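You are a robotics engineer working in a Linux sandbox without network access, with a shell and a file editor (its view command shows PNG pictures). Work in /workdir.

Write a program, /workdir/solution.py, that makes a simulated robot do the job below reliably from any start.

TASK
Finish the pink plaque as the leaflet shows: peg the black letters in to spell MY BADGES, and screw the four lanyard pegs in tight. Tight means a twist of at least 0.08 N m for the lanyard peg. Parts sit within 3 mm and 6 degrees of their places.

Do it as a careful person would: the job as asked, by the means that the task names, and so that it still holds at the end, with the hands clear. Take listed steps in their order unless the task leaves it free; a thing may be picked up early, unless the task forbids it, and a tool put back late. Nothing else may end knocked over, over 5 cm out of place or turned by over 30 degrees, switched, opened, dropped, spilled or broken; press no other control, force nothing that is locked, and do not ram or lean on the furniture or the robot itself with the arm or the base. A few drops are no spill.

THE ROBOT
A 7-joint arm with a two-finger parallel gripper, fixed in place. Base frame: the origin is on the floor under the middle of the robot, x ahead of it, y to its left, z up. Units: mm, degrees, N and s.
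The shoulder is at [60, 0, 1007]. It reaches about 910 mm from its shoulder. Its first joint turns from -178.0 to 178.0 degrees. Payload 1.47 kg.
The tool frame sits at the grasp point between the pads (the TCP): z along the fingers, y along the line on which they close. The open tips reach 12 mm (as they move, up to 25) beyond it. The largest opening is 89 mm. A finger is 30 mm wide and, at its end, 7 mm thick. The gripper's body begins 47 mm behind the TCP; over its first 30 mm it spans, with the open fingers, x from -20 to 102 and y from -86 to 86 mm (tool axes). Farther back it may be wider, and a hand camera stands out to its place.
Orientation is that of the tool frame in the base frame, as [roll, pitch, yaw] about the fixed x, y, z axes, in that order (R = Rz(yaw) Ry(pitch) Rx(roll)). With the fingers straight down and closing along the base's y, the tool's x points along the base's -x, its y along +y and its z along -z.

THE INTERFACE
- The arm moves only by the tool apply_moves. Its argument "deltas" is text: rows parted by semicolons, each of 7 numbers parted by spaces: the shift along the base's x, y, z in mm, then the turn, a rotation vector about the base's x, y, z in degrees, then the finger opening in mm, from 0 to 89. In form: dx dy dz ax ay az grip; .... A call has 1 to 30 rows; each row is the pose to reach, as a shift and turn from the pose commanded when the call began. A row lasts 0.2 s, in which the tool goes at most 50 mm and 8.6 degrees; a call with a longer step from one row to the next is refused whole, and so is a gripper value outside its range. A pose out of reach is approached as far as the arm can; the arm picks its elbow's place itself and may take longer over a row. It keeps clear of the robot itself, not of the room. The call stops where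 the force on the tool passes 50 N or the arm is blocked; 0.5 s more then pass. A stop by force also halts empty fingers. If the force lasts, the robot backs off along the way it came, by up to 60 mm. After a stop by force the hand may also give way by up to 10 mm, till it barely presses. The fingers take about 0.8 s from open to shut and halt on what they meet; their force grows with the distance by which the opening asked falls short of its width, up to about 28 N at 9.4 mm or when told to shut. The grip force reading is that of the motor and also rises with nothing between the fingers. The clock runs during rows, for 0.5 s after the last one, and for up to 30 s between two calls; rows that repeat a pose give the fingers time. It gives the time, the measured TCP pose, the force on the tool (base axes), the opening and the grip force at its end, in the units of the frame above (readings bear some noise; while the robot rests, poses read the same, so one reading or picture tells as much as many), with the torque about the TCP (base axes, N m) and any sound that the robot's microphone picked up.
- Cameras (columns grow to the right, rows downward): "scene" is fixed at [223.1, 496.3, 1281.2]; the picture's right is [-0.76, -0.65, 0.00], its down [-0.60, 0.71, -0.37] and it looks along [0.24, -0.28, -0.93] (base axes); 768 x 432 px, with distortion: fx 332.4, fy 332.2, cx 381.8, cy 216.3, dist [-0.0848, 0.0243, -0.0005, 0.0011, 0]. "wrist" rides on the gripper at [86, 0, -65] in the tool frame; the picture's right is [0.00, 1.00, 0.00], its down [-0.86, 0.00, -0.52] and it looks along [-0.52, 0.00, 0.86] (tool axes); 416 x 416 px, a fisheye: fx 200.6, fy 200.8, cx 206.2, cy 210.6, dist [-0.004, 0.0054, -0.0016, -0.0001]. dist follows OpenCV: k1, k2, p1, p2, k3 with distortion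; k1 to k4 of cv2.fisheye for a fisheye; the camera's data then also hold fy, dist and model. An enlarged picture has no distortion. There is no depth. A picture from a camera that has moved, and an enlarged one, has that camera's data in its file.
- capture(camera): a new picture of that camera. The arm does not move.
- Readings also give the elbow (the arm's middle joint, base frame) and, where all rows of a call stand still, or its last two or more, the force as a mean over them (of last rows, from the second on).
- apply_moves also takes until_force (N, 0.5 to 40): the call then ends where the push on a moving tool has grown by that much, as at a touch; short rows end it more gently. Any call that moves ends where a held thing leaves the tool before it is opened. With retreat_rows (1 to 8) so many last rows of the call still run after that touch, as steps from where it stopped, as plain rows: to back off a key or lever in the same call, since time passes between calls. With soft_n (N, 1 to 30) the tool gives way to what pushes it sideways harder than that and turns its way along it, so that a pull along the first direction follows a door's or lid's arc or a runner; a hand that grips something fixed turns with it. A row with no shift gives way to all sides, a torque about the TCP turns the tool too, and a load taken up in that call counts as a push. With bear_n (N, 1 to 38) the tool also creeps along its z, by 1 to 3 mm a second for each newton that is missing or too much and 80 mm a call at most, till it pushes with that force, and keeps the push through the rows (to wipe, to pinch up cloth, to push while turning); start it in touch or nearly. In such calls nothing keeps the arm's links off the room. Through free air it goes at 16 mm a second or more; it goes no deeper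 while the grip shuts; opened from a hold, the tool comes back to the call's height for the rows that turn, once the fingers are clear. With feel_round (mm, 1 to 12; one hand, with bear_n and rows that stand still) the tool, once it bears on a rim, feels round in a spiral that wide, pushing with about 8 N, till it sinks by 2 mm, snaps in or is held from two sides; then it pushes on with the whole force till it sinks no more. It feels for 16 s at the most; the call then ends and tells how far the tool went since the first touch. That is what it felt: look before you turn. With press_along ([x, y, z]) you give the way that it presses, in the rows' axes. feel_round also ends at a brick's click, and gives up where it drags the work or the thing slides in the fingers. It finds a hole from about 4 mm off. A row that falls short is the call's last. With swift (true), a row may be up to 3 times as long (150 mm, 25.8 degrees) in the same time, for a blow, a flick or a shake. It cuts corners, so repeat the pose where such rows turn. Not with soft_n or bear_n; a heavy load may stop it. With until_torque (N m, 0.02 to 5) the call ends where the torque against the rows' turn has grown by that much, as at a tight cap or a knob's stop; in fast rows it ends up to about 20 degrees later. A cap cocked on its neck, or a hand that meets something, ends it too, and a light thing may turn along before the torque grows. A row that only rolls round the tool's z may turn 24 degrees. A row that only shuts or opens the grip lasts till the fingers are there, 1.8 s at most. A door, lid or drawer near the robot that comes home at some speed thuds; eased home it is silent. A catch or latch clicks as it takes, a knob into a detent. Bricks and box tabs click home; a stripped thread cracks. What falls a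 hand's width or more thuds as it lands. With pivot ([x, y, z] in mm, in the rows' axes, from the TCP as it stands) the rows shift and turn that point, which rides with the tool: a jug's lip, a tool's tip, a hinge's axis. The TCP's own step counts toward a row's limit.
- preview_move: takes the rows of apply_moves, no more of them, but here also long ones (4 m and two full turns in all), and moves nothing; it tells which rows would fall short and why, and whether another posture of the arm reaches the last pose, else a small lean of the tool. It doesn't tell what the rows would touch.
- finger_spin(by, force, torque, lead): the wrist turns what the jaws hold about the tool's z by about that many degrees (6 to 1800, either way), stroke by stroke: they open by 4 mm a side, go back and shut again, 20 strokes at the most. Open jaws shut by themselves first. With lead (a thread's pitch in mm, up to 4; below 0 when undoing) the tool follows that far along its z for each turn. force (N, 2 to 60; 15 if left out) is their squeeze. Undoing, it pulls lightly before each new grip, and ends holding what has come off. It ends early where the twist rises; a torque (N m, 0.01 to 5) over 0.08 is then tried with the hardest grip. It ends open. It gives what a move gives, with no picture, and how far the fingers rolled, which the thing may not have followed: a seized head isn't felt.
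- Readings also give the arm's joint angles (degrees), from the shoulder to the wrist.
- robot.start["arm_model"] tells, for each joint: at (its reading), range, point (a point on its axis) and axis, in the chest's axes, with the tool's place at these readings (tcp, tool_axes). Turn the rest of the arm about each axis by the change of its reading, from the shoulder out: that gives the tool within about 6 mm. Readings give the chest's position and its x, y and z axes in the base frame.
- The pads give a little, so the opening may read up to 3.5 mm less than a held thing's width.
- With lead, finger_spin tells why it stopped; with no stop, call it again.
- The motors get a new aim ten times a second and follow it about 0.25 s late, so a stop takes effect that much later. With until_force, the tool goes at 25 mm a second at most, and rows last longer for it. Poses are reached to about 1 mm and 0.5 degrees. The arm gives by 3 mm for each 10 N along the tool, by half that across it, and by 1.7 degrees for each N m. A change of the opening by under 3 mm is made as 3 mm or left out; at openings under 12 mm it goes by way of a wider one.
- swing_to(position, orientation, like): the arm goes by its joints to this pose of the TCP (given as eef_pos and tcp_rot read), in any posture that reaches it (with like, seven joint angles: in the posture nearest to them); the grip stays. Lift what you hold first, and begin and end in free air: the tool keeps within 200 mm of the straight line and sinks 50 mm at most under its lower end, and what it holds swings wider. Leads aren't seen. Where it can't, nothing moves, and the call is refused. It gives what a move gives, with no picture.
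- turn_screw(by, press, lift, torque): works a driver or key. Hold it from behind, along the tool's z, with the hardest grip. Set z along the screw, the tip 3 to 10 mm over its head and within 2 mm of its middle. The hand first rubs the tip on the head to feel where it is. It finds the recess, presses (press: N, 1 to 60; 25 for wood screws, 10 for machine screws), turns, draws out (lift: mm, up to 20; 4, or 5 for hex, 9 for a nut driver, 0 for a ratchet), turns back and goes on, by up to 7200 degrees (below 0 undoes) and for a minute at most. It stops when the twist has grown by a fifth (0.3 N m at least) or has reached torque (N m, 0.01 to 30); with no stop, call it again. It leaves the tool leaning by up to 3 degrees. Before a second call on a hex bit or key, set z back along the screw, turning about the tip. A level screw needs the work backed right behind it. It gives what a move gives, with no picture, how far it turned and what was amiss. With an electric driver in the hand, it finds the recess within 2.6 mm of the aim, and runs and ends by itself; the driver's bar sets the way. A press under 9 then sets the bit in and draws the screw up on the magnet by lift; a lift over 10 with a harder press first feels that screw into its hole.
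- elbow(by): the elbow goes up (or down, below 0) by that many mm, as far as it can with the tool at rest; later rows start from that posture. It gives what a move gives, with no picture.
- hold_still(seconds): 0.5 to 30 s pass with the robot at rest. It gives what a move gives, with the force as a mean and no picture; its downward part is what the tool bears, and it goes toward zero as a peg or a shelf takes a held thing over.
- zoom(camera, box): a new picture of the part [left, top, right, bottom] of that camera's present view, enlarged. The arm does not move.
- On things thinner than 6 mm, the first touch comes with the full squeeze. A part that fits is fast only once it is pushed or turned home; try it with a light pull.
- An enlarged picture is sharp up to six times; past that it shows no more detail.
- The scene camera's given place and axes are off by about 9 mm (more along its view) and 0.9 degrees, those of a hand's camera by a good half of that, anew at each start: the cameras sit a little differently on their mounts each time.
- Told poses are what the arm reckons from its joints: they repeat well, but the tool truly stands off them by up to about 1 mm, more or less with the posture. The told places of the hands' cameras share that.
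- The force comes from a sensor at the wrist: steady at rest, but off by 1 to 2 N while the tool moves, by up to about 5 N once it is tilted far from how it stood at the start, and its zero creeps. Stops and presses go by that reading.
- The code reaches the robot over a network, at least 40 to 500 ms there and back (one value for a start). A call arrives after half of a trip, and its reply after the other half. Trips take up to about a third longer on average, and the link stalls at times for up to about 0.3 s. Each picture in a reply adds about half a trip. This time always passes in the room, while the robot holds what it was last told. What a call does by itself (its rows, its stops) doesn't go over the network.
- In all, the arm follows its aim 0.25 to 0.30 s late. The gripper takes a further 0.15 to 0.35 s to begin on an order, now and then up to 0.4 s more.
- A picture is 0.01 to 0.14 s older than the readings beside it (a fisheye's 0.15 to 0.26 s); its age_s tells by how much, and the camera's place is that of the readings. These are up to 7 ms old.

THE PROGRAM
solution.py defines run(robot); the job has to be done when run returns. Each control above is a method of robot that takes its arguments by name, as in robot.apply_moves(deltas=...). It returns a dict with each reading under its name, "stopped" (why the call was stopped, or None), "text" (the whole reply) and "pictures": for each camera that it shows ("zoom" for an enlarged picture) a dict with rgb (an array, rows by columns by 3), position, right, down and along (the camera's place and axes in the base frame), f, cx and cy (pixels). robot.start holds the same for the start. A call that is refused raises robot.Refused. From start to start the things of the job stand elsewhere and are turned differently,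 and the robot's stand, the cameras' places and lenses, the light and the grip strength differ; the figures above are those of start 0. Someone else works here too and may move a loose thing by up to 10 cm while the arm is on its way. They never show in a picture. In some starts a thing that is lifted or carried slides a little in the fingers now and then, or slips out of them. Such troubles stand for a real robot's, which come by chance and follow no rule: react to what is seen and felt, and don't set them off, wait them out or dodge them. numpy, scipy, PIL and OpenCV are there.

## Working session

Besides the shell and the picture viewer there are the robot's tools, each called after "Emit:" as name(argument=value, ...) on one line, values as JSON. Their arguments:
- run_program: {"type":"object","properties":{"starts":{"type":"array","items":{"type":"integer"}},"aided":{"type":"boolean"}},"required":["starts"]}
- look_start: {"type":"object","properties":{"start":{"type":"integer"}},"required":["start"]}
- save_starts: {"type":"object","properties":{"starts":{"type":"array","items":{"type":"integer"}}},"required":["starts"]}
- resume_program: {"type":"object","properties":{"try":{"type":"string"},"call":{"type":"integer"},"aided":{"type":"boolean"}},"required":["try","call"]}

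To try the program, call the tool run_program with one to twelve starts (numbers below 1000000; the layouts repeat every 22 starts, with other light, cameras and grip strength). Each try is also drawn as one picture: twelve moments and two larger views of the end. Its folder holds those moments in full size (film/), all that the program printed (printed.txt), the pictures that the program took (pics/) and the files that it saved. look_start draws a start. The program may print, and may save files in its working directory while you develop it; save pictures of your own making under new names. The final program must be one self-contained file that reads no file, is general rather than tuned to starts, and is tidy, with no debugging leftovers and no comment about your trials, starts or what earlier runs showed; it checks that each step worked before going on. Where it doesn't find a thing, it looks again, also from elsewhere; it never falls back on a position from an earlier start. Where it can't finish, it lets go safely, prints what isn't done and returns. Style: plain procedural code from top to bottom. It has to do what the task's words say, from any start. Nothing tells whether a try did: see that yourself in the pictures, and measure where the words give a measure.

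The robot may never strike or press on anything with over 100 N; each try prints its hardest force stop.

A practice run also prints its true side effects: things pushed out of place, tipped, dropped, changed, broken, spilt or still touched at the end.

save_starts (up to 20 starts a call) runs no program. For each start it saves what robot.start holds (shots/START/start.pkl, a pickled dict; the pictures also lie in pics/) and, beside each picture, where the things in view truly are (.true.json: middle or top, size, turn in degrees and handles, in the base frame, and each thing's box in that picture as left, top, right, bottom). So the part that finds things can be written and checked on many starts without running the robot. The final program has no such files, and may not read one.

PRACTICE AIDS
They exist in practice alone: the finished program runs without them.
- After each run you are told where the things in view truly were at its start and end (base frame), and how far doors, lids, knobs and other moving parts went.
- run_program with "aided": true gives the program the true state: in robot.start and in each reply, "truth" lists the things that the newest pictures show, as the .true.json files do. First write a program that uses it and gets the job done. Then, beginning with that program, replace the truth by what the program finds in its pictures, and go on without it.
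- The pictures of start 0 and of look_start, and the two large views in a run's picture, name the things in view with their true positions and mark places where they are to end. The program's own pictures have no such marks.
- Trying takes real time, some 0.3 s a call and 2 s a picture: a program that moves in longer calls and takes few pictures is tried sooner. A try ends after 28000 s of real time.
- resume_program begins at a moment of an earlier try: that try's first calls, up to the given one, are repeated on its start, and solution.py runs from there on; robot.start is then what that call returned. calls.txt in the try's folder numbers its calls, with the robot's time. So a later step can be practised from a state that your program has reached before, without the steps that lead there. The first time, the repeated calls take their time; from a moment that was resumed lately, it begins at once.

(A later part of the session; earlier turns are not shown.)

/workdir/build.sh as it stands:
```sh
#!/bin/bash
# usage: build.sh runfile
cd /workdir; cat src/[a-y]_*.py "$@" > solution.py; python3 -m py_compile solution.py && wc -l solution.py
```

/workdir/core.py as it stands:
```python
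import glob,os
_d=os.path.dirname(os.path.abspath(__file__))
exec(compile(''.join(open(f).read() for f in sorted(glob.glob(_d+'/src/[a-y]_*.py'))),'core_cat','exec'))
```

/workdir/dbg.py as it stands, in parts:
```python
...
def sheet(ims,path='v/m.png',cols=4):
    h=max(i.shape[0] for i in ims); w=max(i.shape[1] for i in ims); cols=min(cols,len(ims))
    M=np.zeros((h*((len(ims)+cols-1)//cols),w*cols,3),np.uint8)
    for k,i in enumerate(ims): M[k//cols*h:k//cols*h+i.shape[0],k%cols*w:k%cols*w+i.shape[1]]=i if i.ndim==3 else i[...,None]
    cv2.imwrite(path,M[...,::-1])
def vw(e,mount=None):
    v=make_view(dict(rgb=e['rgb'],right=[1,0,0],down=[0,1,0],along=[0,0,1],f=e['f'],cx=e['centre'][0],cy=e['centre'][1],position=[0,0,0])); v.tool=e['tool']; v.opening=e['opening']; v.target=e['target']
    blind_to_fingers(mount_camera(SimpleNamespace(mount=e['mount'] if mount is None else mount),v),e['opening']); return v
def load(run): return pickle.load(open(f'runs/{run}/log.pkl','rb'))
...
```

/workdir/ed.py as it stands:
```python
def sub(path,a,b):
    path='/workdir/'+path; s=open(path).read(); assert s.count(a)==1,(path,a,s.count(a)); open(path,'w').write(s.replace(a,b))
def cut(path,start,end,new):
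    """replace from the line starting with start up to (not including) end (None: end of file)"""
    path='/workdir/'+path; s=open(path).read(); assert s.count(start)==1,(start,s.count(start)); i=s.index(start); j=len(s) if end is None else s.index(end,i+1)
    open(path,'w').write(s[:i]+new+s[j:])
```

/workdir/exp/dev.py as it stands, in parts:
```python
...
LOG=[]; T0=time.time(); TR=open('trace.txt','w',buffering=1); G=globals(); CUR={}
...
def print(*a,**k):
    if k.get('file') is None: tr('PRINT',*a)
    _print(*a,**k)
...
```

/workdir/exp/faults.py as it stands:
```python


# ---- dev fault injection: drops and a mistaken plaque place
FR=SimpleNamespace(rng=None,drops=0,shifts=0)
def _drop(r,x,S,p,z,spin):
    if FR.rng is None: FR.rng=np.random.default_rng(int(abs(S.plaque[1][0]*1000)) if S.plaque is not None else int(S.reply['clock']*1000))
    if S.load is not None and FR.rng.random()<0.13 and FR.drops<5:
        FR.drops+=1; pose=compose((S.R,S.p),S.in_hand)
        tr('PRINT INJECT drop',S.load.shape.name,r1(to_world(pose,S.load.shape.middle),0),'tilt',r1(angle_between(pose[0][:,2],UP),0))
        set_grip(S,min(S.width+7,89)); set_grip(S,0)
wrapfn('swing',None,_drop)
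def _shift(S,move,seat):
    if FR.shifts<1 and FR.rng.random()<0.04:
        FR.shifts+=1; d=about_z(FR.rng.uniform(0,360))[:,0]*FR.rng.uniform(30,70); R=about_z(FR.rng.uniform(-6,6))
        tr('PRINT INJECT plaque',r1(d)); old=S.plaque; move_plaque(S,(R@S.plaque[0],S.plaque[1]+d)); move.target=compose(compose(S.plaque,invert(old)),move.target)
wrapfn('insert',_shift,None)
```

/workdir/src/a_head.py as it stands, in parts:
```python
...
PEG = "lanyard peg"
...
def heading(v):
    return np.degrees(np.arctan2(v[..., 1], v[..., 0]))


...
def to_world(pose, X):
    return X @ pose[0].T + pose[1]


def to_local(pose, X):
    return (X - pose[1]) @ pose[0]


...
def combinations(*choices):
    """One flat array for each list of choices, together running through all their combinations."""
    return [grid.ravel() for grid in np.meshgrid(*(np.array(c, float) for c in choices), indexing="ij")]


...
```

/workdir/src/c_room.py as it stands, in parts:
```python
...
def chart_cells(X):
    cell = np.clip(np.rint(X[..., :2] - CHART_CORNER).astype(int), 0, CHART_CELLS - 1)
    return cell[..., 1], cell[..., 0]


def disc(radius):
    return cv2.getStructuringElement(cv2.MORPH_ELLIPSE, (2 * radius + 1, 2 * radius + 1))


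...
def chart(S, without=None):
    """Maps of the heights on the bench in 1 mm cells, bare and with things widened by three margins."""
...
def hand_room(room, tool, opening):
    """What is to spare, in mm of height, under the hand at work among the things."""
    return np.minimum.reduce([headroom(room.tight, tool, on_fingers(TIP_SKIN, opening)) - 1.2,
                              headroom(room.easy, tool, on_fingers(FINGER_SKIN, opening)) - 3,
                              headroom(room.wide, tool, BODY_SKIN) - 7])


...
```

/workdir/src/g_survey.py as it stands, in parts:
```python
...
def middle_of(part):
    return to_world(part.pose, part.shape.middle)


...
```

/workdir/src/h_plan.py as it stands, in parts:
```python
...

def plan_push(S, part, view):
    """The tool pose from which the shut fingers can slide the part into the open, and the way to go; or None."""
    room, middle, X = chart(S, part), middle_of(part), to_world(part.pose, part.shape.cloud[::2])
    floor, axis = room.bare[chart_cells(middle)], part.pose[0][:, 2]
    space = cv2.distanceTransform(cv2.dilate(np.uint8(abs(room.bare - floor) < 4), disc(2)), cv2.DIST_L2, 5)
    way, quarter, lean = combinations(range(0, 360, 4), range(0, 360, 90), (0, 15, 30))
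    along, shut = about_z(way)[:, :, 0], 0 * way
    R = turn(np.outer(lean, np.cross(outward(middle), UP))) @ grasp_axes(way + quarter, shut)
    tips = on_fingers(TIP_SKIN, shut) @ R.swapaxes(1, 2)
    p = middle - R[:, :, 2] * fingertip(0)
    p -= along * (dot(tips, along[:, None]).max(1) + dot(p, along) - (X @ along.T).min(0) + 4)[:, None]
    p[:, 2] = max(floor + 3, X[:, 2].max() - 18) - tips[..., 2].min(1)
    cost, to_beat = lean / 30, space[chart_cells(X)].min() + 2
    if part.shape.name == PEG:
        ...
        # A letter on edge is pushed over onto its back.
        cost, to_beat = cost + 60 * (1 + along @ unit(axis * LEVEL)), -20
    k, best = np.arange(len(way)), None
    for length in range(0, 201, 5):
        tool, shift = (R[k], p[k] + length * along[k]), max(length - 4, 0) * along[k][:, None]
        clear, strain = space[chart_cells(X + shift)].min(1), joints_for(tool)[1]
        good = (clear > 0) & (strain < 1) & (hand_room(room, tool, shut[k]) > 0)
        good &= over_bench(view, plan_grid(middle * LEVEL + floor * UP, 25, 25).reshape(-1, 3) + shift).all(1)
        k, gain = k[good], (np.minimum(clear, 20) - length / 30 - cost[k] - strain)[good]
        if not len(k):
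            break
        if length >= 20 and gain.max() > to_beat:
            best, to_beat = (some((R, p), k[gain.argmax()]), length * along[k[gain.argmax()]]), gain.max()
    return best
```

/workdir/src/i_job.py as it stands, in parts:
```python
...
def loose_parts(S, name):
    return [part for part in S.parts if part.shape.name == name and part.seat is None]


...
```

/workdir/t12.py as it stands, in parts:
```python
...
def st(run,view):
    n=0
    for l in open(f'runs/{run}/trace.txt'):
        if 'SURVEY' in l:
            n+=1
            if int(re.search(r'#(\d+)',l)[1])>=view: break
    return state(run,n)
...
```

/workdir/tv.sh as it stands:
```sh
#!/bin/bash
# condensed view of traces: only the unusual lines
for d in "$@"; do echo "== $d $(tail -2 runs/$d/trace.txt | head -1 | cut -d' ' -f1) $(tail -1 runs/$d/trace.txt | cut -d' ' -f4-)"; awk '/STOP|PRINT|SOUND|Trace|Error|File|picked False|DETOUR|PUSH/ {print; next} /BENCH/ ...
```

```bash
cd /workdir && export OMP_NUM_THREADS=1 OPENBLAS_NUM_THREADS=1; cat > t16.py <<'E'
from t12 import *
import inspect as I
S=st('019_start62',193); LOG,_=load('019_start62'); v=vw(LOG[194]); part=loose_parts(S,PEG)[0]
print(plan_push(S,part,v))
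room, middle, X = chart(S, part), middle_of(part), to_world(part.pose, part.shape.cloud[::2]); floor=room.bare[chart_cells(middle)]
space = cv2.distanceTransform(cv2.dilate(np.uint8(abs(room.bare - floor) < 4), disc(2)), cv2.DIST_L2, 5)
print(floor,to_local(S.plaque,middle),to_local(S.racks['strip'][0],middle),np.percentile(space[chart_cells(X)],[0,5,20,50]), heading(part.pose[0][:,2]),heading(S.plaque[0][:,0]),heading(S.racks['strip'][0][0][:,0]))
r,c=chart_cells(middle); im=np.uint8(np.clip((room.bare-735)*6,0,255))[...,None].repeat(3,2); rr,cc=chart_cells(X); im[rr,cc]=(255,0,0)
sheet([cv2.resize(im[r-200:r+200,c-200:c+200][::-1],None,fx=1.5,fy=1.5)])
E
python3 t16.py
```

```text
None
739.9454 [122.94961853 -87.83883689  -8.35920728] [151.29628431  56.43886518  -5.27531256] [ 0.          1.59922495  7.7968998  11.19999886] 134.77884853118945 -46.14096506490143 -44.27390762097526
```

View /workdir/v/m.png

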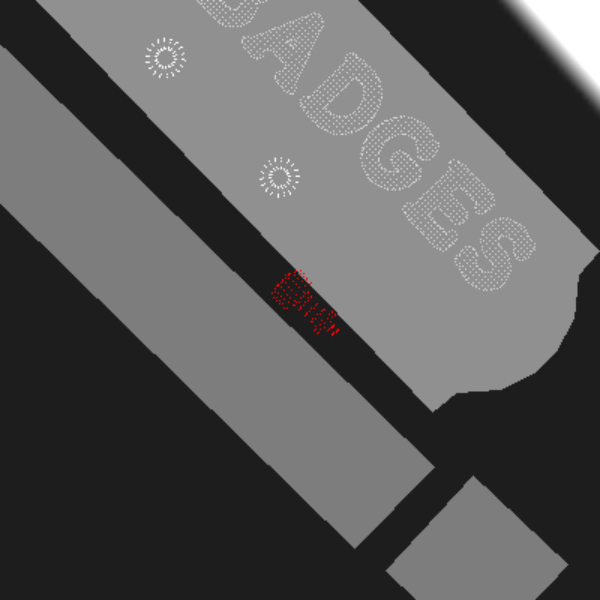

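```bash
cd /workdir && export OMP_NUM_THREADS=1 OPENBLAS_NUM_THREADS=1; python3 - <<'E'
from ed import *
sub('src/h_plan.py','< 4), disc(2)), cv2.DIST_L2','< 4), disc(5)), cv2.DIST_L2')
sub('src/h_plan.py','np.minimum(clear, 20)','np.minimum(clear, 23)')
E
python3 t16.py | head -3; ./tv.sh 019_start56 019_start48 019_start44| grep -v "SURVEY\|slipped\|not found\|BENCH" | cut -c1-150
```

```text
None
739.9454 [122.94961853 -87.83883689  -8.35920728] [151.29628431  56.43886518  -5.27531256] [ 0.          1.59922495  7.7968998  11.19999886] 134.77884853118945 -46.14096506490143 -44.27390762097526
== 019_start56 [3283s real 4564
[310s #41 c140] PRINT INJECT drop B [201.0, 514.0, 800.0] tilt 12.0
[355s #46 c158] MOVE B DETOUR at [261.0, 536.0, 746.0] tilt 180.0 cost 6.2 w 51.6 theta -90.0 pitch -132.0 roll 0.0 q [80.0, 32.0, 0.0, 117.0, -87.0, 
[440s #53 c194] MOVE B DETOUR at [214.0, 428.0, 776.0] tilt 95.0 cost 8.3 w 51.6 theta 90.0 pitch 56.0 roll 0.0 q [67.0, 47.0, 0.0, 80.0, 5.0, 92.0, 5
[472s #55 c203] MOVE B None PUSH
[482s #56 c207] PUSH [216.1, 431.1, 776.5] ([212.2, 409.0, 803.7], [3.5, 19.7, 0.0], [70.0, 10.0, 0.0, 135.0, 0.0, 35.0, -100.0])
[497s #56 c212]   STOP in push_clear short by [0.5, 0.6, 9.1] F [-0.5, -0.2, 0.6]
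[497s #56 c212] PRINT Setback in seat_part: the hand met something.
[528s #61 c227] MOVE B None PUSH
[537s #62 c231] PUSH [214.8, 429.6, 776.5] ([207.2, 410.8, 803.2], [7.5, 18.5, 0.0], [70.0, 10.0, 0.0, 135.0, 0.0, 35.0, -88.0])
[585s #67 c253] MOVE B DETOUR at [265.0, 511.0, 746.0] tilt 180.0 cost 19.8 w 40.6 theta -10.0 pitch -116.0 roll 0.0 q [91.0, 56.0, 0.0, 81.0, -54.0, 
[748s #84 c320] MOVE B DETOUR at [289.0, 433.0, 755.0] tilt 159.0 cost 12.0 w 44.0 theta -155.0 pitch -124.0 roll 0.0 q [82.0, 34.0, 0.0, 109.0, -47.0
[777s #86 c332] PRINT INJECT drop B [260.0, 438.0, 816.0] tilt 126.0
[812s #91 c348] MOVE B DETOUR at [279.0, 431.0, 758.0] tilt 155.0 cost 10.5 w 56.3 theta -125.0 pitch -116.0 roll 0.0 q [78.0, 23.0, 0.0, 128.0, -70.0
[825s #92 c353] PRINT Setback in seat_part: it is not where it was.
[858s #97 c368] MOVE B DETOUR at [273.0, 512.0, 746.0] tilt 179.0 cost 6.0 w 51.6 theta -90.0 pitch -132.0 roll 0.0 q [83.0, 37.0, 0.0, 107.0, -61.0, 
[1050s #112 c451] PRINT Setback in seat_part: it sits badly in the fingers.
[1218s #129 c522] PRINT INJECT drop A [433.0, 225.0, 801.0] tilt 13.0
[1282s #136 c548] PRINT INJECT plaque [38.7, -13.2, 0.0]
[1287s #138 c551] PRINT Setback in seat_part: the plaque has moved.
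[1753s #195 c783] MOVE B DETOUR at [173.0, 473.0, 776.0] tilt 94.0 cost 7.3 w 51.6 theta 90.0 pitch 48.0 roll 0.0 q [64.0, 52.0, 0.0, 74.0, 21.0, 96.0
[1822s #199 c811] PRINT INJECT drop B [516.0, 417.0, 808.0] tilt 0.0
[1877s #206 c834]   picked False w 88.7 of 51.6
[1995s #221 c889] PRINT INJECT drop lanyard peg [390.0, 447.0, 824.0] tilt 0.0
[2242s #237 c953] MOVE lanyard peg DETOUR at [494.0, 381.0, 771.0] tilt 82.0 cost 7.3 w 50.0 theta -71.0 pitch 73.0 roll 65.0 q [41.0, 30.0, 0.0, 108.
[2304s #244 c980] MOVE lanyard peg DETOUR at [717.0, 75.0, 753.0] tilt 82.0 cost 0.9 w 25.9 theta 90.0 pitch -75.0 roll 0.0 q [7.0, 44.0, 0.0, 89.0, 0
[2324s #246 c986] PRINT Setback in seat_part: it is not where it was.
[2440s #261 c1039] MOVE lanyard peg DETOUR at [717.0, 75.0, 752.0] tilt 82.0 cost 1.2 w 25.9 theta 90.0 pitch -90.0 roll 0.0 q [6.0, 58.0, 0.0, 61.0, 
[2705s #276 c1115] MOVE lanyard peg DETOUR at [657.0, 11.0, 753.0] tilt 85.0 cost 4.8 w 50.0 theta -90.0 pitch 90.0 roll -78.0 q [-0.0, 36.0, 0.0, 103
[2976s #291 c1192] MOVE lanyard peg DETOUR at [464.0, 292.0, 754.0] tilt 83.0 cost 6.7 w 50.0 theta -99.0 pitch 73.0 roll -65.0 q [34.0, 25.0, 0.0, 11
== 019_start48 [2781s real 3683
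[306s #49 c169] PRINT INJECT drop A [611.0, 214.0, 811.0] tilt 29.0
[355s #56 c196] PRINT INJECT drop A [520.0, 298.0, 800.0] tilt 0.0
[406s #65 c224] PRINT INJECT drop D [560.0, 263.0, 800.0] tilt 0.0
[490s #80 c271] PRINT Setback in seat_part: it is not where it was.
[721s #115 c400] PRINT INJECT drop lanyard peg [491.0, 21.0, 815.0] tilt 67.0
[940s #128 c467] MOVE lanyard peg DETOUR at [389.0, 66.0, 751.0] tilt 83.0 cost 1.3 w 25.9 theta 90.0 pitch -95.0 roll 0.0 q [10.0, 5.0, 0.0, 147.0, 7
[961s #130 c479] PRINT INJECT drop lanyard peg [463.0, 54.0, 798.0] tilt 87.0
[963s #130 c480]   SOUND heard: thud, thud, thud
[990s #135 c496] MOVE lanyard peg DETOUR at [504.0, -24.0, 757.0] tilt 180.0 cost 7.3 w 17.9 theta -90.0 pitch 145.0 roll 0.0 q [-2.0, 39.0, 0.0, 91.0
[1242s #150 c577] MOVE lanyard peg DETOUR at [697.0, -87.0, 751.0] tilt 82.0 cost 5.0 w 50.0 theta 56.0 pitch -57.0 roll 76.0 q [-8.0, 49.0, 0.0, 77.0
[1258s #152 c583] PRINT Setback in seat_part: it is not where it was.
[1300s #157 c599] MOVE lanyard peg DETOUR at [698.0, -87.0, 752.0] tilt 82.0 cost 5.1 w 50.0 theta -114.0 pitch 57.0 roll -76.0 q [-6.0, 44.0, 0.0, 89
[2781s #384 c1401] PRINT Not done: lanyard peg
== 019_start44 [2277s real 3125
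[333s #41 c145] PRINT INJECT drop B [568.0, 460.0, 801.0] tilt 0.0
[376s #48 c163] MOVE A DETOUR at [845.0, 204.0, 750.0] tilt 12.0 cost 5.6 w 45.0 theta 20.0 pitch -32.0 roll 0.0 q [14.0, 73.0, 0.0, 45.0, 11.0, 33.0,
[397s #50 c169]   picked False w 88.7 of 45.0
[410s #51 c175] MOVE A DETOUR at [843.0, 204.0, 754.0] tilt 13.0 cost 6.9 w 45.0 theta -160.0 pitch 40.0 roll 0.0 q [13.0, 73.0, 0.0, 45.0, 18.0, 34.0
[445s #53 c188] PRINT INJECT drop A [754.0, 252.0, 802.0] tilt 16.0
[489s #58 c206] MOVE A DETOUR at [759.0, 250.0, 772.0] tilt 13.0 cost 3.1 w 56.4 theta 60.0 pitch -24.0 roll 0.0 q [17.0, 62.0, 0.0, 51.0, 9.0, 58.0, 
[719s #83 c302] PRINT INJECT drop G [539.0, 380.0, 800.0] tilt 8.0
[900s #102 c387] PRINT INJECT drop E [593.0, 314.0, 797.0] tilt 0.0
[1165s #133 c507] PRINT INJECT drop lanyard peg [529.0, 240.0, 809.0] tilt 52.0
[1627s #154 c623] MOVE lanyard peg DETOUR at [698.0, -10.0, 752.0] tilt 82.0 cost 2.4 w 25.9 theta 90.0 pitch -80.0 roll 0.0 q [-0.0, 43.0, 0.0, 89.0,
[1912s #169 c703] MOVE lanyard peg DETOUR at [753.0, 25.0, 753.0] tilt 82.0 cost 7.1 w 50.0 theta 99.0 pitch -73.0 roll -65.0 q [1.0, 53.0, 0.0, 72.0,
[1931s #171 c709] PRINT Setback in seat_part: it is not where it was.
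[1971s #176 c724] MOVE lanyard peg DETOUR at [752.0, 24.0, 752.0] tilt 82.0 cost 8.1 w 50.0 theta -81.0 pitch 73.0 roll 65.0 q [1.0, 53.0, 0.0, 72.0, 
```

```bash
cd /workdir && export OMP_NUM_THREADS=1 OPENBLAS_NUM_THREADS=1; cat > t16.py <<'E'
from t12 import *
import core
src=open('src/h_plan.py').read(); src=src[src.index('def plan_push'):].replace("        k, gain =","        if length%20==0: print(length,len(k),(clear>0).sum(),(strain<1).sum(),(hand_room(room, tool, shut[k])>0).sum(),good.sum(),np.unique(way[k[good]]),clear[good].max(initial=0),to_beat)\n        k, gain =")
exec(src,core.__dict__)
S=st('019_start62',193); LOG,_=load('019_start62'); v=vw(LOG[194]); part=loose_parts(S,PEG)[0]
print(core.plan_push(S,part,v))
E
python3 t16.py
```

```text
0 1080 1080 327 22 8 [132. 316. 320. 324.] 2.8 4.8
20 8 8 8 8 8 [132. 316. 320. 324.] 2.8 4.8
40 4 4 4 4 4 [132. 316.] 2.1969 4.8
60 4 4 4 2 2 [132.] 1.4 4.8
80 2 2 2 0 0 [] 0.0 4.8
None
```

```bash
cd /workdir && export OMP_NUM_THREADS=1 OPENBLAS_NUM_THREADS=1; python3 - <<'E'
from ed import *
sub('src/h_plan.py','combinations(range(0, 360, 4), range(0, 360, 90)','combinations(range(0, 360, 2), range(0, 360, 90)')
E
python3 t16.py; python3 t9.py 0 16
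```

```text
0 2160 2160 652 50 20 [130. 132. 134. 314. 316. 318. 320. 322. 324. 326.] 2.8 4.8
20 20 18 20 20 18 [130. 132. 134. 314. 316. 318. 320. 322. 324.] 3.5969 4.8
40 12 12 12 12 12 [130. 132. 134. 314. 316. 318.] 3.5969 4.8
60 8 8 8 6 6 [132. 134. 314.] 3.5969 4.8
80 6 6 6 4 4 [134. 314.] 3.5969 4.8
100 2 2 2 2 2 [314.] 2.8 4.8
120 2 2 2 2 2 [314.] 2.8 4.8
140 2 2 2 2 2 [314.] 3.0 4.8
None
{'M': 30520, 'Y': 25500, 'B': 29508, 'A': 16668, 'D': 33292, 'G': 54296, 'E': 29296, 'S': 40376, 'l': 16092}
0 st19 S [-233. -217.    6.] 180: 90[32, 58] final[42, 48] 4s
1 st12 E [  -2. -175.   41.] 55: final[55, 0] 1s
2 st19 A [ 196. -131.   30.] 90: NONE 2s
3 st18 Y [-43. -61.  45.] 90: final[39, 56] 0s
4 st17 l [ 247. -108.   17.] 180: 115[15, 50] final[47, 35] 1s
5 st17 l [ 127. -130.   33.] 180: 100[40, 40] final[42, 40] 1s
6 st12 E [  -9. -170.   22.] 180: 72[64, 44] 0[50, 40] final[0, 0] 6s
7 st20 S [135. -50.  25.] 180: 72[64, 44] 0[54, 40] final[8, 8] 6s
8 st17 A [ 85. -56.  45.] 90: NONE 1s
9 st12 l [107. -48.  36.] 180: 100[40, 40] final[38, 45] 0s
skip
11 st14 Y [ 126. -286.   17.] 55: final[32, 24] 0s
12 st16 A [108. -43.  44.] 55: 0[23, 32] final[0, 0] 3s
13 st19 l [ 97. -42.  37.] 180: 100[40, 40] final[42, 40] 1s
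14 st14 l [   8. -102.   18.] 180: 100[40, 40] final[47, 35] 0s
15 st20 l [ 110. -131.   17.] 180: 100[40, 40] 82[3, 3] final[47, 35] 1s
```

```bash
cd /workdir && sed -i 's/FR.rng.random()<0.13 and FR.drops<5/FR.rng.random()<0.07 and FR.drops<3/' exp/faults.py && cp -r src old/src_020 && ./build.sh exp/dev.py exp/faults.py && python3 -m pyflakes solution.py 2>/dev/null | head
```

```text
1883 solution.py
```

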